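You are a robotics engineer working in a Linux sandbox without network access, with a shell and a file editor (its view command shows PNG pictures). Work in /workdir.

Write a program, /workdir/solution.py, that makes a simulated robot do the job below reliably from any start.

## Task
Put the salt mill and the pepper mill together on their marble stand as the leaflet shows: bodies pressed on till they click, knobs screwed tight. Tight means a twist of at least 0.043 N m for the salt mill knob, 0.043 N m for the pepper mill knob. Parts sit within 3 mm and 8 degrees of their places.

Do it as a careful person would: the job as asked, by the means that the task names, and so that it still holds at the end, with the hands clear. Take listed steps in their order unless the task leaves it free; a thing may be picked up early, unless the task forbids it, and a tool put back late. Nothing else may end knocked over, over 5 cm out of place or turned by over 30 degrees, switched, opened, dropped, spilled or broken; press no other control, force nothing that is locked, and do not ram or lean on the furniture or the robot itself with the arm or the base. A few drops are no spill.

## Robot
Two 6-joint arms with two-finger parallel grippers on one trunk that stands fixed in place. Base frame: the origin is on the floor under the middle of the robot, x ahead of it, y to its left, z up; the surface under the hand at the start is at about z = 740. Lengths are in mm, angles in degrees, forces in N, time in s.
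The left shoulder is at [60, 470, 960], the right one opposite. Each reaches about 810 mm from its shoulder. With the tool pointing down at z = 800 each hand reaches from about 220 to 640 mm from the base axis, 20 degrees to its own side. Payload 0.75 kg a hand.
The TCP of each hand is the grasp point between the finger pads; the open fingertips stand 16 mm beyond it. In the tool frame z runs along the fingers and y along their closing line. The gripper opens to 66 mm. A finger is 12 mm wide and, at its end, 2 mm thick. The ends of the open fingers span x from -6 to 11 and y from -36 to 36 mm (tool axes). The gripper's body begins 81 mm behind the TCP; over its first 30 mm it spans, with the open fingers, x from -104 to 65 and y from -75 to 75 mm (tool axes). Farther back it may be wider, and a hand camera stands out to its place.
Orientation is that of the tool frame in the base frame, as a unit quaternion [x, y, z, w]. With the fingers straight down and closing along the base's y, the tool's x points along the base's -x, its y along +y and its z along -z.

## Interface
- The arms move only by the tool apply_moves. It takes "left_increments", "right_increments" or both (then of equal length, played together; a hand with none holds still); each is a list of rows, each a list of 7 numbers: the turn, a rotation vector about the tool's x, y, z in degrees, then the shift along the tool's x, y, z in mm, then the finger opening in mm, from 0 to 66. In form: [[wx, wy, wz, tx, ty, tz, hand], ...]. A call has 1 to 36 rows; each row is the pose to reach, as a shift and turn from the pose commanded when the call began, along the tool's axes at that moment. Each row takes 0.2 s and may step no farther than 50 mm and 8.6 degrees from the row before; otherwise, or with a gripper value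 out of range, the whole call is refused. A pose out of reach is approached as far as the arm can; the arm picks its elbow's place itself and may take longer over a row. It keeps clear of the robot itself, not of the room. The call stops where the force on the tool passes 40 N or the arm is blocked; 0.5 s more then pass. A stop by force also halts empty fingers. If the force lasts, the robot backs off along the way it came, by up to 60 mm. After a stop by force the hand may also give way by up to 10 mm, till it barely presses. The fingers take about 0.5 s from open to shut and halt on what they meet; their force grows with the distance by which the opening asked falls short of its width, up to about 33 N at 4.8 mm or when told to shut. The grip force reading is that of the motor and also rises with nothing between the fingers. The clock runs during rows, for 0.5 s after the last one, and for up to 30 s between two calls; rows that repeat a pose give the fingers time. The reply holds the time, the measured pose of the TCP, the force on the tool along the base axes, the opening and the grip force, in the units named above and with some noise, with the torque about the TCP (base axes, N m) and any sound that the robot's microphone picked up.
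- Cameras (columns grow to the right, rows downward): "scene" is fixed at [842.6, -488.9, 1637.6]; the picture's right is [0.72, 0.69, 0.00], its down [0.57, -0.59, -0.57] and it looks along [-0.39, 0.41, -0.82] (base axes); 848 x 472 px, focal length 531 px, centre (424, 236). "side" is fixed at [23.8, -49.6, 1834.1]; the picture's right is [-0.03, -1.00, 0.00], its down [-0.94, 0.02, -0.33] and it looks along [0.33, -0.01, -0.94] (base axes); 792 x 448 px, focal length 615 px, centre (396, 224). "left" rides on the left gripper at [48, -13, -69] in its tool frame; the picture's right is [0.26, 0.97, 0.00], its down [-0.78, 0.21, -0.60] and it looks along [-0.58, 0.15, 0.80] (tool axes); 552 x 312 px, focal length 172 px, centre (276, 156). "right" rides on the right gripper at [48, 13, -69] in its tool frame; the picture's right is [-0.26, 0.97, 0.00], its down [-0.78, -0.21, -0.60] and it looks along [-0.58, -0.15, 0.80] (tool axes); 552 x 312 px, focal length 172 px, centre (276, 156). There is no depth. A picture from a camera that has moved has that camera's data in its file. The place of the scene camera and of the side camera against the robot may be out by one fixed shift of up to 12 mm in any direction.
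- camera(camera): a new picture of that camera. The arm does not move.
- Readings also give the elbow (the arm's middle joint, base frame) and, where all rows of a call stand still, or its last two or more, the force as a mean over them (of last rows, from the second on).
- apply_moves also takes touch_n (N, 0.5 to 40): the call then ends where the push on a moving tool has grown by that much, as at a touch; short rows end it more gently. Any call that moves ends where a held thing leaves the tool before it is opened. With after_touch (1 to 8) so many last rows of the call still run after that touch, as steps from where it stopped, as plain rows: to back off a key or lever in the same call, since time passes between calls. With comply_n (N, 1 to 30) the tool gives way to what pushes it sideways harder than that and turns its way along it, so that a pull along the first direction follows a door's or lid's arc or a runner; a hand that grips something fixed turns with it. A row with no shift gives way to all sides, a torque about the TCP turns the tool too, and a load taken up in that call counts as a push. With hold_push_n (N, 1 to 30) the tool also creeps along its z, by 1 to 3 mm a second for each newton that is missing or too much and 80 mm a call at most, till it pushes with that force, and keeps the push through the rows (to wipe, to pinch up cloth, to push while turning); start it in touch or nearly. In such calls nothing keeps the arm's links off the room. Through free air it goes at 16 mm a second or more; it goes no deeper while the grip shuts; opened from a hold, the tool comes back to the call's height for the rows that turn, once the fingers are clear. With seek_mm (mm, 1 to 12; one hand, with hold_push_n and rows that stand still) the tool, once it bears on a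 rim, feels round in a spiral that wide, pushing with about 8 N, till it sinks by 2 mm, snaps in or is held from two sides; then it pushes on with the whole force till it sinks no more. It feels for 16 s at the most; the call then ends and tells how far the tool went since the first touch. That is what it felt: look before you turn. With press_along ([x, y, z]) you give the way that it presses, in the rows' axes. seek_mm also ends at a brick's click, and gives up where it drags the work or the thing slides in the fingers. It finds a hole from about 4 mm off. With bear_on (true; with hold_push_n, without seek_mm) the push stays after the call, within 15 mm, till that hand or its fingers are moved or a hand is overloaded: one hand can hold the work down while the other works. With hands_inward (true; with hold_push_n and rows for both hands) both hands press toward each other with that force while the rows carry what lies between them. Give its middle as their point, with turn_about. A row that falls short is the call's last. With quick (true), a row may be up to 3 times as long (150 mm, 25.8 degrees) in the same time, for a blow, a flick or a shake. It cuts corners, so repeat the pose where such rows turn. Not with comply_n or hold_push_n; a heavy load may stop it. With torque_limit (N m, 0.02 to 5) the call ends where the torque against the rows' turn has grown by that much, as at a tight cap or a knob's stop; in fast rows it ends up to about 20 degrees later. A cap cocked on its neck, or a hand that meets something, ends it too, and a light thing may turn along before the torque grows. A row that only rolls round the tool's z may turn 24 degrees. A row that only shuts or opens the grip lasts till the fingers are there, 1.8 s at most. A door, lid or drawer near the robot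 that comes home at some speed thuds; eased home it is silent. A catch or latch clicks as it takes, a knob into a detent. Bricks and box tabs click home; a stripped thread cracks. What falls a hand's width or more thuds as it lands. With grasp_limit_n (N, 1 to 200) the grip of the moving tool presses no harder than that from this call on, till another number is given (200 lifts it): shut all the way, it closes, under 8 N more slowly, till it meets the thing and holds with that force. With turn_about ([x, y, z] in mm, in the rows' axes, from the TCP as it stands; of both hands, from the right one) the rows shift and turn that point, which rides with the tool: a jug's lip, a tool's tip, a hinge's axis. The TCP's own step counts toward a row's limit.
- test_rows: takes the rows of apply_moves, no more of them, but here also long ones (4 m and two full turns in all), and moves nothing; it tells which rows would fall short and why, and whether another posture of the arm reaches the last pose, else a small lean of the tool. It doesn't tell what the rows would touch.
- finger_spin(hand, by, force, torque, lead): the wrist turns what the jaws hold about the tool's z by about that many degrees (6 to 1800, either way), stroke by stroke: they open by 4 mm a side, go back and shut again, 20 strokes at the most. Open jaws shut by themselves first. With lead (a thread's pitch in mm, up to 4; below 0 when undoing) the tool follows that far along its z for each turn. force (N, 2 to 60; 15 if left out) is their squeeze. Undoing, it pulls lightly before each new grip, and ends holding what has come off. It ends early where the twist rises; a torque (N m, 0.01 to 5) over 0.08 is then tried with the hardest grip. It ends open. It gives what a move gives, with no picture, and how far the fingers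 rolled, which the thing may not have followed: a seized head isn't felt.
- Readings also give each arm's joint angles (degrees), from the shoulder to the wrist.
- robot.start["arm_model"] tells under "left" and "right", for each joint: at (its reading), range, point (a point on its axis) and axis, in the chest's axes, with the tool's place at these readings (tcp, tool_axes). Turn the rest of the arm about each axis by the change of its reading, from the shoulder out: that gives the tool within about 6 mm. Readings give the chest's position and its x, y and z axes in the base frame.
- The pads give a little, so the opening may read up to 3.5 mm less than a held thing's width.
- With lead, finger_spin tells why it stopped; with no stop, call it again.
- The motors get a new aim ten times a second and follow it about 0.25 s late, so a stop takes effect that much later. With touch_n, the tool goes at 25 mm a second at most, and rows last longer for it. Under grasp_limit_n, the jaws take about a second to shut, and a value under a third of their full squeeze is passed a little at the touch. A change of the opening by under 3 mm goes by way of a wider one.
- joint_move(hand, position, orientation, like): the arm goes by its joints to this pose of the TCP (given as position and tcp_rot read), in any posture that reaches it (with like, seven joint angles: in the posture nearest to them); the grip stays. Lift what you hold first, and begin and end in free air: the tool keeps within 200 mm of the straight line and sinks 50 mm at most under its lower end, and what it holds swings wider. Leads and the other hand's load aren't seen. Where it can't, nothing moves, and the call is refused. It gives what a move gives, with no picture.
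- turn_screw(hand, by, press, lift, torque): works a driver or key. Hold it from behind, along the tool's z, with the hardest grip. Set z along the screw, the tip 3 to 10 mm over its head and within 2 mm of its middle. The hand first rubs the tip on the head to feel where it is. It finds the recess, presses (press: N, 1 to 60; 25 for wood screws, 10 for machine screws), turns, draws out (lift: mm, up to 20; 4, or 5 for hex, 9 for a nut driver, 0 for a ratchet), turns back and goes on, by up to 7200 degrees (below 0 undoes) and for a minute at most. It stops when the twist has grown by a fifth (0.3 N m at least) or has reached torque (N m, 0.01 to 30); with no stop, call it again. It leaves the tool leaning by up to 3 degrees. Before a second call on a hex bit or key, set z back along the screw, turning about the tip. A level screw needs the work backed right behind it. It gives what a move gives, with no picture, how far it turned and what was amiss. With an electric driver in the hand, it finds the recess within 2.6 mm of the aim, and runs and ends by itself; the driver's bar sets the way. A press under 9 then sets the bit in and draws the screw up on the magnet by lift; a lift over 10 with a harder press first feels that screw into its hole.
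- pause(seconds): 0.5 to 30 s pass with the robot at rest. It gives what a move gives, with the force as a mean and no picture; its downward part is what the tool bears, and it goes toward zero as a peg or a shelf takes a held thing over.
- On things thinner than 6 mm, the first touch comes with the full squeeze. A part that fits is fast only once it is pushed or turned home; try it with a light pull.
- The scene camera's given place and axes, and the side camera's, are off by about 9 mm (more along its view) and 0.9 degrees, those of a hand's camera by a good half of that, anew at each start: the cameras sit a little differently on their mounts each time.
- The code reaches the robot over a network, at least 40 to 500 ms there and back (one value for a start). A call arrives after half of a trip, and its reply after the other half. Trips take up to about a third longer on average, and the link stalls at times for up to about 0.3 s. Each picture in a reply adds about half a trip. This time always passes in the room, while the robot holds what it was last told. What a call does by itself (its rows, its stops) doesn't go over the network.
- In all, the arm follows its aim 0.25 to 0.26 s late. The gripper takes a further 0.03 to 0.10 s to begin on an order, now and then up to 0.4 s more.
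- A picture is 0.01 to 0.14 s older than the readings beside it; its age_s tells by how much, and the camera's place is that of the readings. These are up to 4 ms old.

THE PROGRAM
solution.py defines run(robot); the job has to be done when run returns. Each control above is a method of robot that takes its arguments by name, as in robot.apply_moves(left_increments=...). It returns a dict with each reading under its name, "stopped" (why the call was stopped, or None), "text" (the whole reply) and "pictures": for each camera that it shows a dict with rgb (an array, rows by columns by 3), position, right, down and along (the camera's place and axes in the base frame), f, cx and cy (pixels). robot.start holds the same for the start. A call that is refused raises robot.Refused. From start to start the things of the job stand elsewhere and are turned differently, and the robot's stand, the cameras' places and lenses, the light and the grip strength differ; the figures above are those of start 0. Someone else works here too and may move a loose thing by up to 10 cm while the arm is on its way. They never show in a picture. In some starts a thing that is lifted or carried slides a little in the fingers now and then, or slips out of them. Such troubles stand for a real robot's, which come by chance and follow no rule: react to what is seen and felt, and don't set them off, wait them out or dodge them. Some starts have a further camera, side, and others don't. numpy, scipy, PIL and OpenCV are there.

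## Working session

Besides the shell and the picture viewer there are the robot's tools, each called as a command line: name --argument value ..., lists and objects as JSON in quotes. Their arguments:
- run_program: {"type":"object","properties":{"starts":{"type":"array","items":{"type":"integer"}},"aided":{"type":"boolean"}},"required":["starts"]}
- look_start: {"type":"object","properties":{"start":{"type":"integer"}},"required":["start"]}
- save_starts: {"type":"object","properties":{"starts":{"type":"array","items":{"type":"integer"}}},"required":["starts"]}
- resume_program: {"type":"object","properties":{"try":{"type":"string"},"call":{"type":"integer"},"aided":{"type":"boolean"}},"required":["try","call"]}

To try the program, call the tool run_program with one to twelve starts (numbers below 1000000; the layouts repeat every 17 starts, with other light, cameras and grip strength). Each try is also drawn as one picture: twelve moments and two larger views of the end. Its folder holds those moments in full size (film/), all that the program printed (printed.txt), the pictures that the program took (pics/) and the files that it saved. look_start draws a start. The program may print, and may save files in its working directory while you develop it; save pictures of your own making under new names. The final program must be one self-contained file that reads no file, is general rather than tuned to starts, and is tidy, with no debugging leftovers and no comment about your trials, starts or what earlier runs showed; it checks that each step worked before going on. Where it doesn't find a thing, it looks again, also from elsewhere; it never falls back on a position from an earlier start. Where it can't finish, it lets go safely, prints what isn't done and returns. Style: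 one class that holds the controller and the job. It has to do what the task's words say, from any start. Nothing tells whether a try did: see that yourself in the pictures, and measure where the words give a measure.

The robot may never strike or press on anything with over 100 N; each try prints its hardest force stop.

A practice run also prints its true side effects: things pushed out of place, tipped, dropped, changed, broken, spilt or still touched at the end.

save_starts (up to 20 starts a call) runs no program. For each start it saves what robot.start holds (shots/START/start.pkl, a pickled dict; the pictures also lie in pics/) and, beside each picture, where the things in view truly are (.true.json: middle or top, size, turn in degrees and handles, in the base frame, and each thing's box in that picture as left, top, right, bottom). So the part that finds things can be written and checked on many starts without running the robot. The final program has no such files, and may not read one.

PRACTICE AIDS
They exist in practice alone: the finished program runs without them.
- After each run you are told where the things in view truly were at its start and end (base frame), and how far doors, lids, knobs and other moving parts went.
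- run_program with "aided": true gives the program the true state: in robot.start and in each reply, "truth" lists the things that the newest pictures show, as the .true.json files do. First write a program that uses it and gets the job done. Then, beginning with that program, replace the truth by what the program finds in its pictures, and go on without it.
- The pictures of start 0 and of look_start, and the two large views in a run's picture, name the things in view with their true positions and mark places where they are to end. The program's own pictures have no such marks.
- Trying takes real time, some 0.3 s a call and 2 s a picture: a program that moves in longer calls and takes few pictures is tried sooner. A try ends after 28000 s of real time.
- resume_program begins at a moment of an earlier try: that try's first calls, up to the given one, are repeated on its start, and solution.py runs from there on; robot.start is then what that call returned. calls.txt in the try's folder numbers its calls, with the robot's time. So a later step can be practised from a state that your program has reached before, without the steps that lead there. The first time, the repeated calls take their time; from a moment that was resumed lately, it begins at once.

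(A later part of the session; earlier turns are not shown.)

```bash
cd /workdir/dev; cat src/g_job.py
```

```text
    # ------------------------------------------------------------ taking stock

    def withdraw(self, arm):
        """Takes a hand out from among the things, by the way that was planned for it."""
        way, arm.way_out = arm.way_out, []
        if way:
            self.relax(arm)
            if not arm.held and arm.opening < arm.span:
                self.grip(arm, arm.span)
            self.glide(arm, *way, pace=12.0, free=False)

    def park(self, *arms):
        for arm in arms:
            self.withdraw(arm)
        for arm in arms:
            if np.abs(arm.joints - self.parked(arm)).max() > 6:
                self.travel(arm, self.parked(arm))

    def survey(self, jitter=0.0, near=None):
        """Pictures of the table, or of what lies near some places, by the free hands and from above everything."""
        self.park(*self.arms)
        self.floor, views = ABOVE_ALL, []
        try:
            for arm, mirror in zip(self.arms, (1, -1)):
                outlooks = OUTLOOKS + jitter * self.random.uniform(-1, 1, OUTLOOKS.shape) * [25, 40, 20, 5]
                for x, y, heading, tilt in outlooks * [1, mirror, mirror, 1]:
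                    joints, awkward = self.joints_for(arm, pose([x, y, ABOVE_ALL + 35], pointing(heading, tilt)), 1)
                    wanted = near is None or norm(near - [x + 40, y]).min() < 260
                    if wanted and np.isfinite(awkward) and not arm.held:
                        self.grip(arm, 66)
                        self.travel(arm, joints)
                        views.append(self.picture(arm))
                self.park(arm)
        finally:
            self.floor = TABLE
        return views

    def close_looks(self, part, slant):
        """Pictures of a part from two sides, each placed by the sure things in it, and with the part's match."""
        point, views = apply(self.frame(part), part.form.middle), []
        near, far = sorted(self.arms, key=lambda arm: norm(SHOULDERS[arm.side] - point))
        for arm in (near, far, near, far):
            joints = None if len(views) == 2 or arm.held else self.plan_view(
                arm, point, viewing_distance(part), slant, [view.camera[:3, 3] - point for view in views])
            if joints is not None:
                self.park(self.other(arm))
                self.travel(arm, joints)
                views.append(self.picture(arm))
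                self.get_bearings(views[-1], part)
        self.park(*self.arms)
        return views

    def get_bearings(self, view, part):
        """Fits the sure things near a camera to its picture, the nearest first, and then a part."""
        def distance(thing):
            return norm(apply(self.frame(thing), thing.form.middle) - view.camera[:3, 3])

        for thing in sorted(self.things, key=distance):
            if thing is not part and thing.kind not in ("leaflet", *FITTINGS) and distance(thing) < 330:
                if not self.doubtful(thing):
                    self.track(view, thing)
        view.match = self.track(view, part) or 0
        view.camera = self.frame(view.arm.camera)

    def doubtful(self, thing):
        faint = thing.merit < 0.33 and thing.kind != "shaft" or thing.handled and not thing.confirmed
        return thing.kind in PARTS and not thing.fitted and (faint or lean(self.frame(thing)) > 3)

    def identify(self, views):
        """Finds the missing things in some pictures; parts that are not plain to see there get a closer look."""
        looked_at, sightings = [np.zeros(3)], []
        for rounds_left in (3, 2, 1, 0):
            doubtful = list(filter(self.doubtful, self.find_things(views, sightings)))
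            fresh = [part for part in doubtful if norm(looked_at - self.frame(part)[:3, 3]).min() > 40]
            if not fresh or not rounds_left:
                return
            for part in fresh:
                looked_at.append(self.frame(part)[:3, 3])
                looks = self.close_looks(part, 40)
                matches = [view.match for view in looks]
                if looks and max(matches) < PRESENT:
                    self.misses.append((part.kind, self.frame(part)[:3, 3]))
                elif looks and min(matches) > 0.3:
                    sightings.append(Record(kind=part.kind, frame=self.frame(part), match=min(matches) + 0.25))
                views += looks
            for part in doubtful:
                self.lose(part)

    def search(self):
        """Looks for what is missing: around where it was, then over the whole table from new places."""
        places = [self.frame(thing)[:2, 3] for thing in self.lost if not thing.parent]
        for near in [np.array(places)] * bool(places) + [None, None]:
            views = self.survey(near is None, near) if self.missing() else []
            if views:
                self.identify(views)
        self.given_up = [name for name in self.given_up + self.missing() if name in self.missing()]

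    def take_stock(self):
        views = self.survey()
        if not self.all_of("board"):
            self.calibrate(views)
        self.identify(views)

    def locate(self, kind, mill):
        """A part that is needed now, with the stand and all other things in their known places."""
        needed = [(kind, mill), ("stand", None)]
        if any(self.given_up.count(name) < (3 if name in needed else 1) for name in self.missing()):
            self.search()
        for name in needed:
            if not self.thing(*name):
                raise RuntimeError(f"the {name[0]} is not to be found")
        return self.thing(kind, mill)

    # ------------------------------------------------------------ picking

    def around(self, place, reach):
        """The loose parts near a place, the nearest first."""
        def distance(thing):
            return norm((self.frame(thing)[:3, 3] - place)[:2])

        loose = [thing for thing in self.things if thing.kind in PARTS and not thing.parent]
        return sorted((thing for thing in loose if distance(thing) < reach), key=distance)

    def check_presence(self, thing, match, least):
        """Fails if a thing shows too faintly. Where it has been found again after that, the fingers decide."""
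        place = self.frame(thing)[:3, 3]
        if match is not None and match < least and all(norm(place - earlier) > 15 for earlier in self.alarms):
            self.alarms.append(place)
            self.lose(thing)
            raise RuntimeError(f"the {thing.kind} is not where it was")

    def confirm(self, arm, part):
        """Looks at a part and at those of its neighbours that are in full view; fails if one of them has gone."""
        view, place = self.picture(arm), self.frame(part)[:3, 3]
        self.check_presence(part, self.track(view, part), 0.1 if part.form.coiled else 0.14)
        for other in self.around(place, 160):
            if other is not part:
                edges = edges_of(view, other.form, invert(view.camera) @ self.frame(other))
                in_view = self.showing(view, other) > 0.7 * len(edges.own) and not other.form.coiled
                self.check_presence(other, self.track(view, other), GONE * in_view)

    def reach(self, arm, part, hold, opening, *others):
        """Brings open fingers round a part, in a pose given in the part's axes, looking on the way."""
        arm.span, arm.way_out = opening, [self.frame(arm.tool)]
        for way in (30, 5):
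            self.glide(arm, backed(self.frame(part) @ hold, way), pace=12.0)
            view = self.picture(arm)
            matches = [self.track(view, thing) for thing in (part, *others)]
            self.check_presence(part, matches[0], GONE * (not part.fitted))
        self.settle(arm, self.frame(part) @ hold)

    def settle(self, arm, goal):
        """Brings the fingertips to a near pose."""
        for _ in range(4):
            tool = self.frame(arm.tool)
            if norm((goal - tool)[:3, 3]) > 0.7 or norm(turn_of(goal[:3, :3] @ tool[:3, :3].T)) > 1.5:
                self.nudge(arm, tool, goal, (0.4, 0.5, 1, 1))

    def pinch(self, arm, part, force, endwise=False):
        """Shuts the fingers; fails unless they meet something as wide as the part."""
        width = part.form.height if endwise else PARTS[part.kind].width
        self.grip(arm, 0, force)
        if abs(arm.width - width) > (4 if part.fitted or endwise or part.kind in ("shaft", "spring") else 1.8):
            if part.fitted and (part.kind != "knob" or arm.width > width):
                raise RuntimeError(f"the fingers have missed the {part.kind}")
            self.has_fallen = True
            self.miss(part, "is not between the fingers")

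    def loosen(self, part, slack):
        """A held part may have sagged or swivelled between the pads by about this much, or slid sideways."""
        slide, frame = 0.35 if is_small(part) else 0.8, self.frame(part)
        self.doubt(part, slack * np.array([slide, 0.2, slide, 0.5, 1.5, 0.5]), invert(part.local) @ PINCH)
        self.doubt(part, [0, 0, 0.7 * slack, 0, 0, 0], invert(frame) @ pose(frame[:3, 3]))

    def pick(self, part, plan):
        """Takes a part up."""
        arm, height = plan.arm, hold_height(part, self.frame(part), plan.endwise)
        self.grip(arm, plan.opening)
        self.travel(arm, plan.joints)
        self.unsettle(part, 1.5, 0 if part.confirmed else 3 if part.kind == "shaft" else 10)
        self.confirm(arm, part)
        frame, allowed, part.confirmed = self.frame(part), plan.pick_cost + (30 if part.confirmed else 10), True
        lift, bend = self.lift_for(frame), np.sign(arm.joints[4:5])
        if self.rate_picks(arm, frame[None] @ plan.hold, bend, plan.opening, lift)[1][0] > allowed:
            raise RuntimeError(f"the {part.kind} has to be taken another way")
        self.reach(arm, part, plan.hold, plan.opening)
        self.pinch(arm, part, 8 if part.form.coiled else 25, plan.endwise)
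        self.attach(part, arm.tool)
        arm.held, part.fitted, part.handled, self.has_fallen = part, False, True, False
        axis, pinched = part.local[:3, 2], apply(part.local, UP * height)
        axes = turn(np.cross(axis, unit(axis * ([0, 1, 0] if plan.endwise else [1, 0, 1]))) / RAD) @ part.local[:3, :3]
        part.local = pose(pinched * [1, 0, 1] - height * axes[:, 2], axes)
        arm.way_out = [shifted(self.frame(arm.tool), UP * way) for way in (8, lift)]
        self.withdraw(arm)
        self.loosen(part, 2.0)
        self.track(self.picture(arm), part)

    # ------------------------------------------------------------ putting

    def plan_put(self, arm, goal, rise):
        """The postures by which a hand can lower what it holds onto a goal, and then leave it."""
        puts = self.plan_puts(arm, arm.held, invert(arm.held.local)[None], goal, rise)
        if not np.isfinite(puts.cost.min()):
            raise RuntimeError(f"the {arm.held.kind} cannot be put down as it is held")
        return puts.joints[puts.cost.argmin()]

    def let_go(self, arm, parent=None):
        """Opens the fingers and leaves the part that they held."""
        part, arm.held = arm.held, None
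        self.attach(part, parent)
        arm.span, arm.way_out = opening_for(part.kind), retreat_from(self.frame(arm.tool))
        self.withdraw(arm)

    def set_down(self, arm, goal):
        """Puts what a hand holds in a resting pose on a free spot."""
        part = arm.held
        self.travel(arm, self.plan_put(arm, goal, HOVER)[0])
        self.loosen(part, 1.5)
        self.track(self.picture(arm), part)
        frame = self.frame(part)
        goal = pose(goal[:3, 3], turn(np.cross(frame[:3, 2], goal[:3, 2]) / RAD) @ frame[:3, :3])
        arm.way_out = [self.frame(arm.tool)]
        self.glide(arm, shifted(goal, 6 * UP) @ invert(part.local), pace=10.0)
        for height in (2, -2.5):
            self.nudge(arm, self.frame(part), shifted(goal, height * UP), (1, 0.5, 1, 3), free=False)
        self.let_go(arm)
        self.reset(part, None, pose([*self.frame(part)[:2, 3], goal[2, 3]], goal[:3, :3]), [1, 1, 1, 0.5, 0.5, 0])
        self.unsettle(part, 1.5, 10)
        self.confirm(arm, part)

    def relay(self, part):
        """Moves a part to a free spot from which it can be taken to its mill, or else moves a neighbour away."""
        place = self.frame(part)[:3, 3]
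        for thing in [part] + [other for other in self.around(place, 100) if other is not part]:
            plan = self.plan_relay(thing)
            if np.isfinite(plan.cost):
                self.pick(thing, plan)
                self.set_down(plan.arm, plan.stop)
                self.park(*self.arms)
                return
        self.miss(part, "cannot be brought to its place")

    def on_axis(self, mill, guide, height):
        """The point of a mill's axis at a height above the stand, going by the stand or by one of the parts."""
        if guide == "stand":
            return apply(self.frame(self.thing(guide)), SEATS[mill] + UP * height)
        if not self.thing(guide, mill):
            raise RuntimeError(f"the {guide} is not in its place")
        return apply(self.frame(self.thing(guide, mill)), UP * (height - PARTS[guide].rest))

    def destination(self, part):
        """Where the fingers let a part go, and how far above that its way down begins."""
        spec = PARTS[part.kind]
        return pose(self.on_axis(part.mill, "stand", spec.release)), spec.gates[0][0] + HOVER - spec.release

    def offset(self, part, guide):
        """How far a part's bottom is beside its mill's axis, and how high above the stand."""
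        bottom = self.frame(part)[:3, 3]
        height = bottom[2] - self.on_axis(part.mill, guide, 0)[2]
        return (bottom - self.on_axis(part.mill, guide, height))[:2], height

    def watch(self, arms, part, slack=0.3):
        """Looks at a part and at what stands of its mill, the best seen first; gives each thing's best match."""
        holders = [arm.tool for arm in self.arms if arm.held is part]
        if holders:
            self.loosen(part, slack)
        self.jostle(part.mill, 0.25)
        things = [thing for thing in self.things if thing is not part
                  and (thing.kind in ("stand", "board") or thing.mill == part.mill and thing.fitted)]
        matches = {}
        for arm in arms:
            view = self.picture(arm)
            for thing in sorted(things, key=lambda thing: -self.showing(view, thing)) + [part]:
                match = self.track(view, thing, least=0.4 if thing.kind == "board" else 0.22)
                if thing is part and holders and not is_small(part) and match is not None and match < 0.3:
                    match = max(match, self.recapture(view, part, [part] + holders))
                if match is not None:
                    matches[thing.kind] = max(match, matches.get(thing.kind, 0))
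        return matches

    def steer(self, arm, part, guide, height, aside=(0, 0), free=True):
        """Takes a held part, upright, to a near height on its mill's axis."""
< truncated lines 283-305 >
...t) < 3 and lean(self.frame(part)) < 0.5 + slack:
                return

    def thread(self, arms, part, gate, guide, slack):
        """Gets a held part through a gate: lines it up, pushes lightly and, if it sits on the rim, tries beside."""
        arm, release = arms[0], PARTS[part.kind].release
        for aside in slack * np.r_[np.zeros((2, 2)), headings_at(0.9, 5), np.zeros((1, 2)), headings_at(1.8, 7)]:
            self.align(arms, part, guide, gate + 4, slack, aside)
            if self.descend(arm, part, guide, max(gate - 8, release - 3), 4.5, aside) < gate - 5:
                return
            self.watch(arms, part, 0.8)
            clicked = part.kind == "body" and self.last_sound[part.mill] == "snap"
            if clicked or self.offset(part, guide)[1] < max(gate - 3, release + 3):
                return
            self.steer(arm, part, guide, gate + 5, aside, free=False)
        raise RuntimeError(f"the {part.kind} does not go on")

    def lower(self, arms, part, guide, bottom):
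        """Lowers a part that is on the shaft; where it catches, it is lined up anew."""
        for _ in range(4):
            height = self.descend(arms[0], part, guide, bottom - 1, 12)
            if height < bottom + 4.5:
                return
            self.thread(arms, part, height, guide, 1.2)
        raise RuntimeError(f"the {part.kind} does not go down")

    def twist_home(self, arms, top):
        """Turns a held top to and fro, pushing lightly, until its square hole drops over the shaft."""
        arm, rest = arms[0], PARTS["top"].rest
        self.lower(arms, top, "shaft", rest + 18)
        self.descend(arm, top, "shaft", rest + 6, 4)
        tool, angles = self.frame(arm.tool), np.arange(-90, 91, 7.5)
        pivot = pose(self.frame(top)[:3, 3])
        tools = pivot @ pose(axes=about(2, angles)) @ invert(pivot) @ tool
        paths, bends = np.stack([tools, shifted(tools, -14 * UP)], 1), np.full(len(angles), np.sign(arm.joints[4]))
        cost = self.rate(arm, paths, bends, opening_for("top"), ignore=[top])[1]
        blocked = np.r_[-97.5, angles[(cost > cost[12] + 8) & (angles != 0)], 97.5]
        near, far = sorted([blocked[blocked < 0].max() + 7.5, blocked[blocked > 0].min() - 7.5], key=abs)
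        near *= abs(far) < 90
        for start, end in ((0, near), (near, far)):
            for angle in np.linspace(start, end, round(abs(end - start) / 7.5) + 1)[1:]:
                height = self.offset(top, "shaft")[1]
                if height < rest + 10:
                    return
                turned = about(2, angle) @ tool[:3, :3] @ top.local[:3, :3]
                goal = pose(self.on_axis(top.mill, "shaft", height - 4), turned)
                self.command(arm, self.aims_for(arm, [self.joints_for(arm, goal @ invert(top.local))[0]]))

    def press(self, arm, mill):
        """Pushes a mill's body down by what a hand holds: lightly, and harder as long as its catch has not clicked."""
        tool = self.frame(arm.tool)
        for depth in (4, 7, 10, 14):
            self.glide(arm, shifted(tool, -depth * UP), free=False)
            if self.last_sound[mill] == "snap":
                return

    def post_watcher(self, arm, part, height, path):
        """Sends the other hand to look at a mill from the side; gives the arms whose cameras see it."""
        watcher, point = self.other(arm), self.on_axis(part.mill, "stand", height)
        slant = 75 if part.form.coiled else 60
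        own_sight = (self.frame(arm.camera) - self.frame(arm.tool) @ PINCH)[:3, 3]
        shunned = [own_sight] + [self.frame(arm.tool)[:3, 1]] * bool(part.form.size < 20)
        joints = self.plan_view(watcher, point, viewing_distance(part), slant, shunned, path)
        if joints is None:
            return [arm]
        self.grip(watcher, 66)
        self.travel(watcher, joints)
        return [arm, watcher]

    def insert(self, arm, part):
        """Puts a held part on its mill."""
        spec, stand = PARTS[part.kind], self.thing("stand")
        if part.kind == "body":
            self.last_sound[part.mill] = "pop"
        path = self.plan_put(arm, *self.destination(part))
        self.travel(arm, path[0])
        arms = self.post_watcher(arm, part, spec.watch, path)
        matches = self.watch(arms, part, 1.5)
        if max(matches.get(kind, 0) for kind in ("stand", "foot", "shaft") if kind != part.kind) < PRESENT:
            self.lose(stand)
            raise RuntimeError("the stand is not where it was")
        gate, guide, slack = spec.gates[0]
        self.steer(arm, part, guide, gate + 18)
        self.watch(arms, part, 0.8)
        arm.way_out = [self.frame(arm.tool)]
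        self.descend(arm, part, guide, gate + 9, 15, free=True)
        self.thread(arms, part, gate, guide, slack)
        for gate, guide, slack in spec.gates[1:]:
            self.lower(arms, part, "shaft", gate + 8)
            self.thread(arms, part, gate, guide, slack)
        if part.kind == "top":
            self.twist_home(arms, part)
        if self.offset(part, guide)[1] > spec.release + 2.2:
            self.lower(arms, part, guide, spec.release)
        if self.last_sound.get(part.mill) == "pop" and part.kind in ("body", "top"):
            self.press(arm, part.mill)
            if self.last_sound[part.mill] == "pop" and self.offset(part, guide)[1] > spec.release + 3.5:
                raise RuntimeError(f"the {part.kind} does not go home")
        self.let_go(arm, stand)
        self.inspect(arms, part)

    def inspect(self, arms, part):
        """Checks by the pictures that a part has come to rest in its place."""
        spec, stand = PARTS[part.kind], self.thing("stand")
        seat = SEATS[part.mill] + UP * spec.rest
        place = (part.local[:3, 3] + seat) / 2 if spec.release < spec.rest + 5 else seat
        spun = upright(part.local) @ part.local[:3, :3]
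        self.reset(part, stand, pose([*place[:2], seat[2]], spun), [1, 1, 1.2, 2, 2, 0])
        self.jostle(part.mill, 0.8)
        if not self.is_there(part, [self.watch(arms, part).get(part.kind, 0) for _ in range(2)]):
            self.lose(part)
            raise RuntimeError(f"the {part.kind} is not in its place")
        self.accept(part)

    def is_there(self, part, matches):
        """Whether a part is on its mill. A knob that is not falls with a thud, and is felt for when it is screwed."""
        if part.kind == "knob":
            return not self.has_fallen
        return max(matches, default=0) > PRESENT + 0.015 * part.form.coiled

    def accept(self, part):
        """Takes in that a part is on its mill; fails if it was seen to sit wrongly and can be taken off again."""
        spec, stand = PARTS[part.kind], self.thing("stand")
        seat = SEATS[part.mill] + UP * spec.rest
        off = part.local[:3, 3] - seat
        fast = part.kind == "knob" or part.kind == "body" and self.last_sound.get(part.mill) == "snap"
        askew = lean(part.local) > (4 if spec.rest < 5 else 8)
        if not fast and (norm(off[:2]) > 4 + 0.02 * spec.rest or abs(off[2]) > spec.play or askew):
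            if np.isfinite(self.pick_cost(part, self.frame(part))):
                self.attach(part, None)
                raise RuntimeError(f"the {part.kind} does not sit right")
        part.fitted = True
        if part.kind in ("top", "knob"):
            shaft = self.thing("shaft", part.mill)
            self.take_in(part, shaft, part.form.height * (part.kind == "top"), UP * 150, [0.4, 0.4, 99])
        elif part.kind == "foot":
            self.take_in(part, stand, 0, seat, [1.2, 1.2, 0.5])
        else:
            foot = self.thing("foot", part.mill)
            self.take_in(part, foot, 0, UP * spec.rest, [0.6, 0.6, 0.5])
        if part.kind not in ("shaft", "knob"):
            self.take_in(part, stand, 100, seat + UP * 100, [1.6, 1.6, 99])

    def fell_into_place(self, kind, mill):
        """Whether a part that was lost on or above its mill turns out to be where it belongs."""
        part = next((part for part in self.lost if (part.kind, part.mill) == (kind, mill) and not part.parent), None)
        if not part or not self.thing("stand") or norm(self.offset(part, "stand")[0]) > 8:
            return False
        self.new_thing(kind, np.eye(4), np.zeros(6), mill)
        self.reset(part, self.thing("stand"), pose(SEATS[mill] + UP * PARTS[kind].rest), [1, 1, 1.2, 2, 2, 0])
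        if not self.is_there(part, [view.match for view in self.close_looks(part, 60)]):
            self.lose(part)
        elif kind != "body" or self.last_sound.get(mill) == "snap":
            self.accept(part)
        return part.fitted

    def fit(self, kind, mill):
        """One of the leaflet's steps, for one mill."""
        if self.fell_into_place(kind, mill):
            return
        for relays_left in (3, 2, 1, 0):
            part = self.locate(kind, mill)
            goal, rise = self.destination(part)
            plan = self.plan_transfer(part, self.frame(part), goal, rise)
            if kind in ("ring", "spring") and lean(self.frame(part)) > 45:
                self.turn_round(part)
                turned = self.plan_transfer(part, self.frame(part), goal, rise)
                if turned.cost < plan.cost:
                    plan = turned
                else:
                    self.turn_round(part)
            if plan.cost < AWKWARD or np.isfinite(plan.cost) and not relays_left:
                break
            self.relay(part)
        else:
            raise RuntimeError(f"the {kind} cannot be gripped")
        self.pick(part, plan)
        self.insert(plan.arm, part)

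    def hemmed_in(self):
        """The parts that no hand could get at when their turn comes, with the mills built so far."""
        parts = [self.thing(kind, mill) for kind in PARTS for mill in SEATS]
        parts = [(part, part.local) for part in parts if part and not part.parent]
        found = []
        for part, frame in parts:
            near = min(norm((frame[:3, 3] - self.on_axis(mill, "stand", 0))[:2]) for mill in SEATS) < 190
            if near and part.kind not in ("foot", "shaft") and self.pick_cost(part, frame) > 9:
                found.append(part)
            part.local = pose(self.on_axis(part.mill, "stand", PARTS[part.kind].rest))
        for part, frame in parts:
            part.local = frame
        return found

    def make_room(self, kind, mill):
        self.relay(self.locate(kind, mill))

    # ------------------------------------------------------------ screwing

    def stroke(self, plan, top, knob, gripping):
        """One turn of the hand and back again; gives the twist that was read between the two hands."""
        arm, spec = plan.moving.arm, SCREWING[plan.moving.kind]
        tools = self.frame(top) @ plan.stroke
        self.settle(arm, tools[0])
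        if gripping:
            self.pinch(arm, self.thing(plan.moving.kind, top.mill), spec.force)
            knob.turns += STROKE_STEP * (len(tools) - 1) / 360
        arm.way_out = [backed(self.frame(arm.tool), 70)]
        self.glide(arm, *shifted(tools[1:], -UP * (plan.moving.kind == "knob")), free=False)
        twist_read = spec.sense * (plan.still.arm.moment[2] - arm.moment[2])
        self.grip(arm, spec.opening)
        self.glide(arm, *tools[-2::-1])
        self.doubt(knob, [0.1, 0.1, 0.5, 0.2, 0.2, 0])
        self.watch(self.arms, knob)
        return twist_read

    def tighten(self, mill):
        """Screws a knob down in strokes against the mill's top, until it has run out of thread and resists."""
        self.locate("stand", None)
        if not self.thing("knob", mill):
            self.fit("knob", mill)
        top, knob = self.thing("top", mill), self.thing("knob", mill)
        plan = self.plan_screwing(top)
        for hand in (plan.still, plan.moving):
            self.grip(hand.arm, SCREWING[hand.kind].opening)
            self.travel(hand.arm, hand.joints)
            self.watch([hand.arm], knob)
            self.reach(hand.arm, top, hand.hold, SCREWING[hand.kind].opening, knob)
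            if hand is plan.still:
                self.pinch(hand.arm, self.thing(hand.kind, mill), SCREWING[hand.kind].force)
                self.relax(hand.arm)
        idle = np.mean([self.stroke(plan, top, knob, False) for _ in range(3)])
        twists, most = [], max(knob.turns + 3, THREAD_TURNS + 4)
        while len(twists) < 3 or knob.turns < (THREAD_TURNS if np.mean(twists[-3:]) > idle + 0.06 else most):
            twists.append(self.stroke(plan, top, knob, True))
        self.withdraw(plan.moving.arm)
        self.press(plan.still.arm, mill)
        self.park(*self.arms)
        if self.last_sound[mill] == "pop":
            raise RuntimeError(f"the {mill} body has come off its catch")
        self.doubt(knob, [0.1, 0.1, 2, 0.2, 0.2, 0])
        self.close_looks(knob, 75)
        if apply(invert(self.frame(top)), self.frame(knob)[:3, 3])[2] > top.form.height + 3.4:
            raise RuntimeError(f"the {mill} knob has not gone down")

    # ------------------------------------------------------------ the job

    def tidy_up(self):
        """Gets the hands empty and out of the way; a part goes to the first place where it can be set down."""
        self.park(*self.arms)
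        for arm in self.arms:
            for goal in self.resting_places(arm.held) if arm.held else ():
                with contextlib.suppress(RuntimeError):
                    self.set_down(arm, goal)
                self.park(arm)
                if not arm.held:
                    break

    def persist(self, name, step, *arguments, attempts=8):
        """Does a step, beginning it anew whenever it fails; tells whether it was done."""
        self.alarms = []
        for _ in range(attempts):
            try:
                self.tidy_up()
                step(*arguments)
                return True
            except (RuntimeError, self.robot.Refused) as trouble:
                print(f"{name}: {trouble}.")
        return False

    def run(self):
        steps = [(f"{mill} {kind}", self.fit, kind, mill) for kind in PARTS for mill in SEATS]
        for mill, place in zip(SEATS, (len(steps) - 1, len(steps) + 1)):
            steps.insert(place, (f"{mill} knob's tightening", self.tighten, mill))
        undone, stuck = [], set()
        if not self.persist("Looking round", self.take_stock, attempts=3):
            stuck = set(SEATS)
        elif self.thing("stand"):
            for part in self.hemmed_in():
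                self.persist("Making room", self.make_room, part.kind, part.mill, attempts=3)
        for step in steps:
            self.mill_in_work = step[-1]
            if step[-1] in stuck or not self.persist(*step):
                stuck.add(step[-1])
                undone.append(step[0])
        self.persist("Clearing the hands", self.tidy_up, attempts=3)
        print("Not done: " + ", ".join(undone) + "." if undone else "Both mills are together, their knobs tight.")


def run(robot):
    MillJob(robot).run()
```

```bash
cd /workdir/dev; cat t62.py; cat ed.py; sed -n 1,200p src/b_shape.py
```

```text
"""find from a snapshot with all pictures up to a call: python t62.py RUN SNAP lo hi kind"""
from t58 import *
import state
run,sn,lo,hi,kind=sys.argv[1:6]; j=state.load(run,sn); j.__class__=J; r=j.robot; V=[]
for t in list(j.things):
    if t.kind==kind and not t.fitted and t.handled: j.lose(t)
for n in range(int(lo),int(hi)+1):
    name,kw,rep=r.L[n]
    if name!='camera': j.read(rep)
    else: r.n=n-1; V.append(j.picture(j.arms[kw['camera']=='right']))
def choose(views,fits):
    for m,f in sorted(((max(j.merit(views,f,m) for k,m in j.missing() if k==f.kind),f) for f in fits),key=lambda x:-x[0])[:6]: print('   %.2f %.2f'%(m,f.match),f.kind,apply(f.frame,SHAPES[f.kind].middle).round(),f.frame[:3,2].round(1),j.room_for(f))
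    MillJob.choose(j,views,fits)
j.choose=choose; j.find_things(V)
def sub(f,a,b):
    p='/workdir/dev/src/'+[x for x in __import__('os').listdir('/workdir/dev/src') if x.startswith(f)][0]
    s=open(p).read(); assert s.count(a)==1,(f,s.count(a),a); open(p,'w').write(s.replace(a,b))
def put(f,name,text):
    """replace method `name` by text"""
    import re
    p='/workdir/dev/src/'+[x for x in __import__('os').listdir('/workdir/dev/src') if x.startswith(f)][0]
    s=open(p).read(); a=s.index('    def '+name+'('); m=re.search(r'\n(    def |    # ---|    @|\ndef )',s[a+5:]); b=a+5+m.start()+1 if m else len(s)
    open(p,'w').write(s[:a]+(text.strip('\n')+'\n\n' if text.strip() else '')+s[b:])

# ---------------------------------------------------------------- shapes

def lathe(section):
    """A round solid, from its half section (radius, height), listed counter-clockwise."""
    corners = np.array(section, float)
    sides = np.roll(corners, -1, 0) - corners
    normals = unit(sides[:, ::-1] * [1, -1])
    before = np.roll(normals, 1, 0)
    bends = np.arctan2(before[:, 0] * normals[:, 1] - before[:, 1] * normals[:, 0], (before * normals).sum(1))
    radius, height = corners.max(0)
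    cells = np.zeros((int(height * 4) + 17, int(radius * 4) + 9), np.uint8)
    filled = np.where(corners[:, :1] > 0, corners, corners - [2, 0])
    cv2.fillPoly(cells, [np.round((filled * 4 + [0, 8]) * 16).astype(np.int32)], 1, shift=4)
    return Record(corners=corners, sides=sides, normals=normals, before=before, bends=bends / RAD,
                  radius=radius, height=height, core=cv2.erode(cells, np.ones((3, 3))) > 0,
                  husk=cv2.dilate(cells, np.ones((7, 7))) > 0, outlines={})


def within(cells, points):
    """Which points lie in the cells of a round solid's section."""
    radius = np.minimum(np.hypot(points[..., 0], points[..., 1]) * 4 + 0.5, cells.shape[1] - 1)
    height = np.clip(points[..., 2] * 4 + 8.5, 0, cells.shape[0] - 1)
    return cells[height.astype(int), radius.astype(int)]


def lathe_outline(solid, eye, gap):
    """Points on the rims and flanks that an eye sees of a round solid; their tangents and normals."""
    off = math.hypot(eye[0], eye[1])
    key = (round(math.atan2(off, eye[2]) / RAD / 3), round(8 * math.log(math.hypot(off, eye[2]))), round(4 * math.log(gap)))
    if key not in solid.outlines:
        rounded = about(1, 3 * key[0] + 0.01)[:, 2] * math.exp(key[1] / 8)
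        solid.outlines[key] = trace_outline(solid, rounded, math.exp(key[2] / 4))
    return solid.outlines[key] @ about(2, math.atan2(eye[1], eye[0]) / RAD).T


def trace_outline(solid, eye, gap):
    """The same for an eye in the plane of x and z."""
    off = abs(eye[0])
    radius, height = solid.corners.T
    counts = np.where(radius > 0, np.maximum(np.round(np.pi * radius / gap), 3) * 2, 0).astype(int)
    rim, angle = spread_out(counts)
    sight = np.c_[off * np.cos(2 * np.pi * angle) - radius[rim], eye[2] - height[rim]]
    first, second = (solid.before[rim] * sight).sum(1) > 0, (solid.normals[rim] * sight).sum(1) > 0
    seen = (first != second) & (solid.bends[rim] > 0) | first & second & (np.abs(solid.bends[rim]) > 50)
    rim, angle = rim[seen], 2 * np.pi * angle[seen]

    rise = eye[2] - height
    cosine = (solid.normals[:, 0] * radius - solid.normals[:, 1] * rise) / (solid.normals[:, 0] * off + 1e-9)
    length = np.abs(solid.sides[:, 1] * off - solid.sides[:, 0] * rise * cosine) / np.hypot(off, rise)
    grazed = (solid.normals[:, 0] > 1e-3) & (np.abs(cosine) < 1)
    flank, share = spread_out(np.where(grazed, np.round(length / gap), 0).astype(int))
    half = np.arccos(cosine[flank])
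    flank, share = np.tile(flank, 2), np.tile(share, 2)

    angle = np.r_[angle, half, -half]
    cos, sin = np.cos(angle), np.sin(angle)
    points, tangents, normals = (np.c_[flat[:, 0] * cos, flat[:, 0] * sin, flat[:, 1]] for flat in (
        np.r_[solid.corners[rim], solid.corners[flank] + share[:, None] * solid.sides[flank]],
        solid.sides[np.r_[rim, flank]], np.r_[solid.before[rim] + solid.normals[rim], solid.normals[flank]]))
    tangents[:len(rim)] = np.c_[-sin, cos, 0 * cos][:len(rim)]
    steps = RAY_STEPS[RAY_STEPS < max(2 * solid.radius, solid.height)]
    hidden = within(solid.core, points[:, None] + unit(eye - points)[:, None] * steps[:, None]).any(1)
    return np.stack([points, unit(tangents), normals])[:, ~hidden]


def spread_out(counts):
    """For so many evenly spaced points on each of some curves: the curve and the share of its length."""
    which = np.repeat(np.arange(len(counts)), counts)
    return which, (np.arange(len(which)) - (np.cumsum(counts) - counts)[which] + 0.5) / counts[which]


def shape(solids=(), lines=(), box=None):
    """Round solids, each with its place; straight edges; and a bounding box.

    An edge is its start, its end, the way out of the shape, and the way that an eye must lie to see it.
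    """
    lines = np.array(lines, float).reshape(-1, 4, 3)
    ends = lines[:, :2].reshape(-1, 3)
    return Record(solids=solids, lines=lines, wire=None, box=box, hulls=[ends], coiled=False, middle=ends.mean(0),
                  size=norm(ends - ends.mean(0)).max(), bounds=None if box is None else np.stack(grid(*box.T), 1))


def part(*section, coiled=False, lying=90.0):
    """A shape that is one round solid. Its girth is the outer radius at each height."""
    solid = lathe(section)
    if coiled:
        solid.bends = np.sign(solid.bends)
    heights = np.arange(0.25, solid.height, 0.5)
    radii = np.array([np.nonzero(solid.husk[int(4 * z + 8)])[0].max(initial=3) / 4 - 0.75 for z in heights])
    levels = np.unique(solid.corners[:, 1])
    circle = about(2, np.arange(0, 360, 20))[:, :, 0]
    hulls = [np.concatenate([circle * np.interp(z + inward, heights, radii) + UP * z for z, inward in ((low, 1), (high, -1))])
             for low, high in zip(levels, levels[1:])]
    skin = [circle[::2] * radii[i] + UP * heights[i] for i in np.linspace(2, len(radii) - 1, 2 + len(radii) // 20, dtype=int)]
    bounds = np.stack(grid([-solid.radius, solid.radius], [-solid.radius, solid.radius], [0, solid.height]), 1)
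    return Record(solids=[(np.zeros(3), solid)], lines=np.zeros((0, 4, 3)), wire=None, box=None, hulls=hulls,
                  coiled=coiled, lying=lying, radius=solid.radius, height=solid.height, girth=(heights, radii),
                  middle=UP * solid.height / 2, size=np.hypot(solid.radius, solid.height / 2),
                  skin=np.concatenate(skin), bounds=bounds)


def coil(spin):
    """The spring as a wire: points and tangents, every 5 degrees, of a helix between two rings."""
    heights = np.r_[np.full(72, 0.4), np.linspace(0.5, 21.5, 396), np.full(72, 21.7)]
    points = about(2, spin + 5 * np.arange(len(heights)))[:, :, 0] * 5.8 + UP * heights[:, None]
    wire = np.stack([points, unit(np.gradient(points, axis=0))])
    return Record(**{**vars(SHAPES["spring"]), "solids": [], "wire": wire})


def plate(length, width, depth, corner, solids=()):
    """A slab below the origin, with rounded corners."""
    half, lines = np.array([length, width, 0]) / 2, []
    for out in np.array([[1, 0, 0], [0, 1, 0], [-1, 0, 0], [0, -1, 0]]):
        along = np.cross(UP, out) * (half - corner)
        ends = np.array([out * half - along, out * half + along])
        lines += [[*ends, out + UP, UP], [*(ends - UP * depth), out - UP, out - 0.3 * UP]]
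    return shape(solids, lines, np.array([-half - UP * depth, half]))


def outline(form, eye, gap):
    """Points on the edges that an eye sees of a shape, their tangents and their normals."""
    pieces = []
    if len(form.lines):
        start, end, outward, facing = np.moveaxis(form.lines, 1, 0)
        seen, way = ((eye - start) * facing).sum(1) >= 0, end - start
        line, share = spread_out(seen * np.minimum(norm(way) / gap, 30).astype(int))
        pieces.append(np.stack([start[line] + share[:, None] * way[line], unit(way)[line], outward[line]]))
    if form.wire is not None:
        points, tangents = form.wire[:, ::round(gap / 0.4)]
        side = unit(np.cross(tangents, eye - points))
        pieces += [np.stack([points + 0.58 * way * side, tangents, way * side]) for way in (1, -1)]
    for place, solid in form.solids:
        pieces.append(lathe_outline(solid, eye - place, gap))
        pieces[-1][0] += place
    return np.concatenate(pieces, 1)


def blocks(solid, eye, points):
    """Which points a round solid hides from an eye, all in the solid's axes."""
    rays, far = unit(eye - points), norm(eye - points)
    middle, size = UP * solid.height / 2, np.hypot(solid.radius, solid.height / 2) + 1
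    nearest = ((middle - points) * rays).sum(1)
    hidden = (norm(points + nearest[:, None] * rays - middle) < size) & (nearest > -size)
    if hidden.any():
        steps = nearest[hidden, None] + np.arange(-size, size, 1.8)
        inside = within(solid.husk, points[hidden, None] + steps[..., None] * rays[hidden, None])
        hidden[hidden] = (inside & (steps > 3) & (steps < far[hidden, None])).any(1)
    return hidden


def loft(*levels):
    """Corners of a convex piece of the gripper, from rectangles (z, x from, x to, y from, y to)."""
    return np.array([(x, y, z) for z, *spans in levels for x in spans[:2] for y in spans[2:]], float)


def both_fingers(points, opening):
    """Points of the finger on the +y side, measured from its tip's inner face, for both fingers."""
    return [(points + [0, opening / 2, 0]) * [1, sign, 1] for sign in (1, -1)]


@functools.cache
def hand_skin(opening):
    """Points all over the gripper, and how much room each needs."""
    points = []
    for corners in [finger for piece in FINGER for finger in both_fingers(piece, opening)] + PALM:
        box, gap = corners.reshape(2, 2, 2, 3), 6 - 0.11 * corners[:, 2].mean()
        shares = np.array(grid(*(np.linspace(0, 1, int(norm(np.diff(box, axis=i)).max() / gap) + 2) for i in range(3))))
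        shares = shares[:, (shares % 1 == 0).any(0)]
        points.append(np.einsum("in,jn,kn,ijkd->nd", *np.stack([1 - shares, shares], 1), box))
    points = np.concatenate(points)
    return points, np.clip(0.09 * (5 - points[:, 2]), 0, 10)


def finger_shape(opening):
    ends = both_fingers(FINGER_EDGES[:, :2], opening)
    return shape(lines=[np.concatenate([end, FINGER_EDGES[:, 2:] * [1, sign, 1]], 1)
                        for end, sign in zip(ends, (1, -1))])


FINGER_EDGES = np.array([[(9.99, 2.48, 14.59), (16.6, 15.91, -17.55), (1, 1, 0.5), (0, 0, 0)],
                         [(8.0, 0.01, 15.64), (0.0, 0.04, 15.47), (0, -1, 1), (0, 0, 0)],
                         [(-1.08, 0.43, 11.7), (-20.68, 5.79, -41.38), (-1, -1, 0.3), (0, 0, 0)]])
FINGER = [loft((15.6, -0.5, 10, 0, 2.3), (-38, -20, 21, 5.4, 24)),
          loft((-38, -20, 21, 5.4, 24), (-48, -24, 30, 6.3, 25)),
          loft((-48, -24, 30, 6.3, 25), (-58, -24, 28, 7.3, 26)),
          loft((-58, -24, 22, 7.3, 26), (-72, -22, 22, 8, 27))]
PALM = [loft((-72, -20, 27, -76, 76), (-97, -20, 27, -76, 76)),
        loft((-84, -37, 10, -22, 22), (-130, -65, 30, -30, 30)),
        loft((-88, -106, -65, -24, 24), (-132, -115, -65, -24, 24)),
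        loft((-62, 40, 65, -26, 26), (-94, 30, 65, -26, 26)),
        loft((-130, -34, 34, -34, 34), (-225, -34, 34, -34, 34))]
RAY_STEPS = np.array([1, 2, 3, 4.5, 6, 8, 10, 12, 14.5, 17, 20, 23, 26, 30, 34, 38, 43, 48, 54, 60, 68, 76, 86, 96])

# The shaft's rod is square, so its width depends on the side from which it is seen.
SHAFTS = [part((0, 0), (1.5, 0.4), (2.4, 1.8), (2.4, 8), (11.2, 8), (6.3, 21.5), (rod, 21.5), (rod, 136), (2.3, 140),
               (2.3, 154), (1.3, 155), (0, 155), lying=93.6) for rod in (3.0, 3.35, 3.7, 4.15)]
SHAPES = {
    "foot": part((0, 0), (26.2, 0), (27, 1), (27, 11.8), (20.3, 11.8), (20.3, 18), (17.8, 18), (17.8, 10), (3.1, 10),
                 (3.1, 2), (0, 2)),
```

```bash
cd /workdir/dev; sed -n 200,330p src/b_shape.py; sed -n 280,308p src/g_job.py
```

```text
                 (3.1, 2), (0, 2)),
    "shaft": SHAFTS[2],
    "ring": part((12.7, 0.4), (16.8, 0.4), (17, 18), (12.7, 18)),
    "spring": part((0, 0), (6.1, 0), (6.1, 22), (0, 22), coiled=True),
    "body": part((21, 0), (26.5, 0), (26.4, 12), (25.3, 22), (23.1, 35), (21.2, 48), (21.3, 58), (22.3, 68),
                 (23.9, 79), (25.3, 88), (24.4, 100), (13.6, 99.8), (13.6, 30), (21, 20)),
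    "bush": part((3.9, 0), (13.5, 0), (13.5, 7.3), (19, 7.3), (19, 16), (3.9, 16)),
    "top": part((3.2, 13), (5.6, 8.5), (20, 8.5), (20, 0), (22.6, 0), (23.7, 8), (25.6, 16), (25.3, 20), (24.1, 25.4),
                (21.2, 29.5), (15.1, 32.7), (8, 34), (3.2, 34)),
    "knob": part((0, 0), (6.3, 0), (6.3, 0.8), (7.9, 4.9), (8.1, 4.9), (8.1, 15.5), (7.9, 15.5), (5.4, 18.3),
                 (5.4, 18.5), (0, 18.5)),
}
COILS = [coil(spin) for spin in range(0, 360, 45)]
SEATS = {"salt": np.array([-52.0, 6.4, 0.0]), "pepper": np.array([52.0, 6.4, 0.0])}
SEAT_RIM = lathe([(28, 2), (30.8, 2), (30.8, 4.9), (28, 4.9)])
SHAPES["stand"] = plate(199.4, 99.4, 17.5, 4, [(place, SEAT_RIM) for place in SEATS.values()])
SHAPES["socket"] = part((0, 0), (14, 0), (14, 9), (0, 9))
SHAPES["peg"] = part((0, 0), (4.5, 0), (4.5, 10), (0, 10))
FITTINGS = {"socket": 82, "peg": -82}
SHAPES["seat"] = part(*SEAT_RIM.corners)
SHAPES["board"] = plate(270, 240, 12, 14)
SHAPES["leaflet"] = shape(lines=[[(0, -210, 0), (0, 210, 0), -UP, 0 * UP]]
                          + [[(0, y, 0), (0, y, 297), (0, y / 210, 0), 0 * UP] for y in (-210, 210)],
                          box=np.array([[0, -210, 0], [120, 210, 297]]))
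LEAFLET_LEAN = 28.0
TABLE, BOARD_TOP, STAND_TOP = 740.0, 752.0, 758.0


# ---------------------------------------------------------------- pictures

def new_view(rgb, focal, centre, **more):
    """A picture with its lens. Its cover is the depth at which a gripper hides each pixel."""
    data = np.round(rgb).astype(np.uint8).tobytes()
    return Record(data=data, rgb=np.frombuffer(data, np.uint8).reshape(rgb.shape), focal=focal, centre=centre,
                  noise=develop(data, rgb.shape).noise, cover=np.full(rgb.shape[:2], np.inf, np.float16), **more)


def logged(rgb):
    """Colours as logarithmic brightness, redness and yellowness."""
    mix = np.float32([[1 / 3, 1 / 3, 1 / 3], [0.8, -0.8, 0], [0.3, 0.3, -0.6]])
    return np.log(rgb.astype(np.float32) + 25) @ mix.T


@functools.lru_cache(maxsize=2)
def develop(data, size):
    image = cv2.GaussianBlur(logged(np.frombuffer(data, np.uint8).reshape(size)), (0, 0), 0.6)
    field, noise = edge_field(image)
    return Record(image=image, field=field, noise=noise)


def detail(view):
    """A view's logarithmic image and the field of its edges' directions."""
    return develop(view.data, view.rgb.shape)


def edge_field(image, noise=None):
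    """The direction of the edges at each pixel, as long as they are clear, and the image's noise."""
    dx, dy = cv2.Sobel(image, cv2.CV_32F, 1, 0) / 8, cv2.Sobel(image, cv2.CV_32F, 0, 1) / 8
    xx, xy, yy = (cv2.GaussianBlur((a * b).sum(2), (0, 0), 0.6) for a, b in ((dx, dx), (dx, dy), (dy, dy)))
    noise = noise or float(np.sqrt(np.percentile((xx + yy)[:200:2, ::2], 35)))
    return np.dstack([xx - yy, 2 * xy]) / (xx + yy + (4 * noise) ** 2)[..., None], noise


def coil_field(view):
    """The edges of a view in which wire coils are solid and plain edges are gone."""
    disc, light = cv2.getStructuringElement(cv2.MORPH_ELLIPSE, (5, 5)), detail(view).image[..., 0].copy()
    busy = cv2.morphologyEx(light, cv2.MORPH_CLOSE, disc) - cv2.morphologyEx(light, cv2.MORPH_OPEN, disc)
    return edge_field(np.dstack([cv2.GaussianBlur(np.minimum(4 * busy, 1), (0, 0), 0.8) / np.float32(1.414)] * 2),
                      0.025)[0]


def clues(view, coiled, blur):
    """What a search uses of a view, as bytes: the field of its edges where it is free, and where that is."""
    if (coiled, blur) not in view.clues:
        if blur:
            made = cv2.GaussianBlur(clues(view, coiled, 0), (0, 0), blur)
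        else:
            field = coil_field(view) if coiled else detail(view).field
            made = np.round(127 + 127 * np.dstack([field, np.ones_like(field)])).astype(np.uint8) * view.free[..., None]
            view.clues.clear()
        view.clues[coiled, blur] = made
    return view.clues[coiled, blur]


def wood(view):
    """How much redder than the table a view is."""
    return np.clip(detail(view).image[..., 1] - view.table_red, 0.04, 0.16)


def project(view, points):
    """Pixels of points given in the camera's axes."""
    scale = view.focal / np.maximum(points[..., 2], 3.0)
    return np.stack([view.centre[0] + points[..., 0] * scale, view.centre[1] + points[..., 1] * scale], -1)


def lookup(image, pixels):
    """An image's values at pixels; zero outside it."""
    flat = np.ascontiguousarray(pixels.reshape(-1, pixels.shape[-2], 2), np.float32)
    values = cv2.remap(image, flat, None, cv2.INTER_LINEAR, borderMode=cv2.BORDER_CONSTANT)
    return values.reshape(pixels.shape[:-1] + image.shape[2:])


def edges_of(view, form, local, spacing=2.5):
    """The edges that a shape with this pose in the camera's axes should make in a view."""
    middle = apply(local, form.middle)
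    gap = spacing * max(middle[2], 60) / view.focal
    own, tangents, normals = outline(form, invert(local)[:3, 3], gap)
    points = apply(local, own)
    pixels = project(view, points)
    across = unit(project(view, points + 0.1 * tangents @ local[:3, :3].T) - pixels)[:, ::-1] * [1, -1]
    outward = project(view, points + 0.1 * normals @ local[:3, :3].T) - pixels
    across *= np.where((outward * across).sum(1) < 0, -1, 1)[:, None]
    return Record(own=own, points=points, pixels=pixels, across=across)


def keep(edges, chosen):
    return Record(**{name: values[chosen] for name, values in vars(edges).items()})


def in_sight(view, pixels, depth):
    """Which pixels lie in the picture with no gripper in front of that depth."""
    height, width = view.cover.shape
    column, row = np.moveaxis(np.round(np.clip(pixels, 0, [width - 1, height - 1])).astype(int), -1, 0)
    inside = (column > 1) & (row > 1) & (column < width - 2) & (row < height - 2)
    return inside & (view.cover[row, column] > depth)


def point_rates(edges, local):
    """How the edges' points move before the camera with a small step of their shape (points, 3, 6)."""
    shifts = np.broadcast_to(local[:3, :3], (len(edges.own), 3, 3))
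    return np.concatenate([shifts, np.cross(edges.own[:, None], shifts) * RAD], 2)

    def steer(self, arm, part, guide, height, aside=(0, 0), free=True):
        """Takes a held part, upright, to a near height on its mill's axis."""
        frame = self.frame(part)
        goal = pose(self.on_axis(part.mill, guide, height) + [*aside, 0], upright(frame) @ frame[:3, :3])
        self.nudge(arm, frame, goal, (0.3, 0.8, 0.7, 3), free)

    def descend(self, arm, part, guide, bottom, step, aside=(0, 0), free=False):
        """Lowers a held part along its mill's axis, unless it is held up; gives the height that it has got to."""
        now = self.offset(part, guide)[1]
        for height in np.linspace(now, bottom, int(abs(now - bottom) / step) + 2)[1:]:
            self.steer(arm, part, guide, height, aside, free)
            now = self.offset(part, guide)[1]
            if now > height + 4 + 0.3 * step:
                break
        return now

    def align(self, arms, part, guide, height, slack, aside):
        """Corrects a held part's place above a gate until the pictures show it upright and within the slack."""
        for _ in range(4):
            self.steer(arms[0], part, guide, height, aside)
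            self.watch(arms, part)
            beside, now = self.offset(part, guide)
            if abs(lean(self.frame(arms[0].tool)) - lean(arms[0].way_out[0])) > 20:
                raise RuntimeError(f"the {part.kind} swivels in the fingers")
            if norm(beside - aside) < slack and abs(now - height) < 3 and lean(self.frame(part)) < 0.5 + slack:
                return

    def thread(self, arms, part, gate, guide, slack):
```

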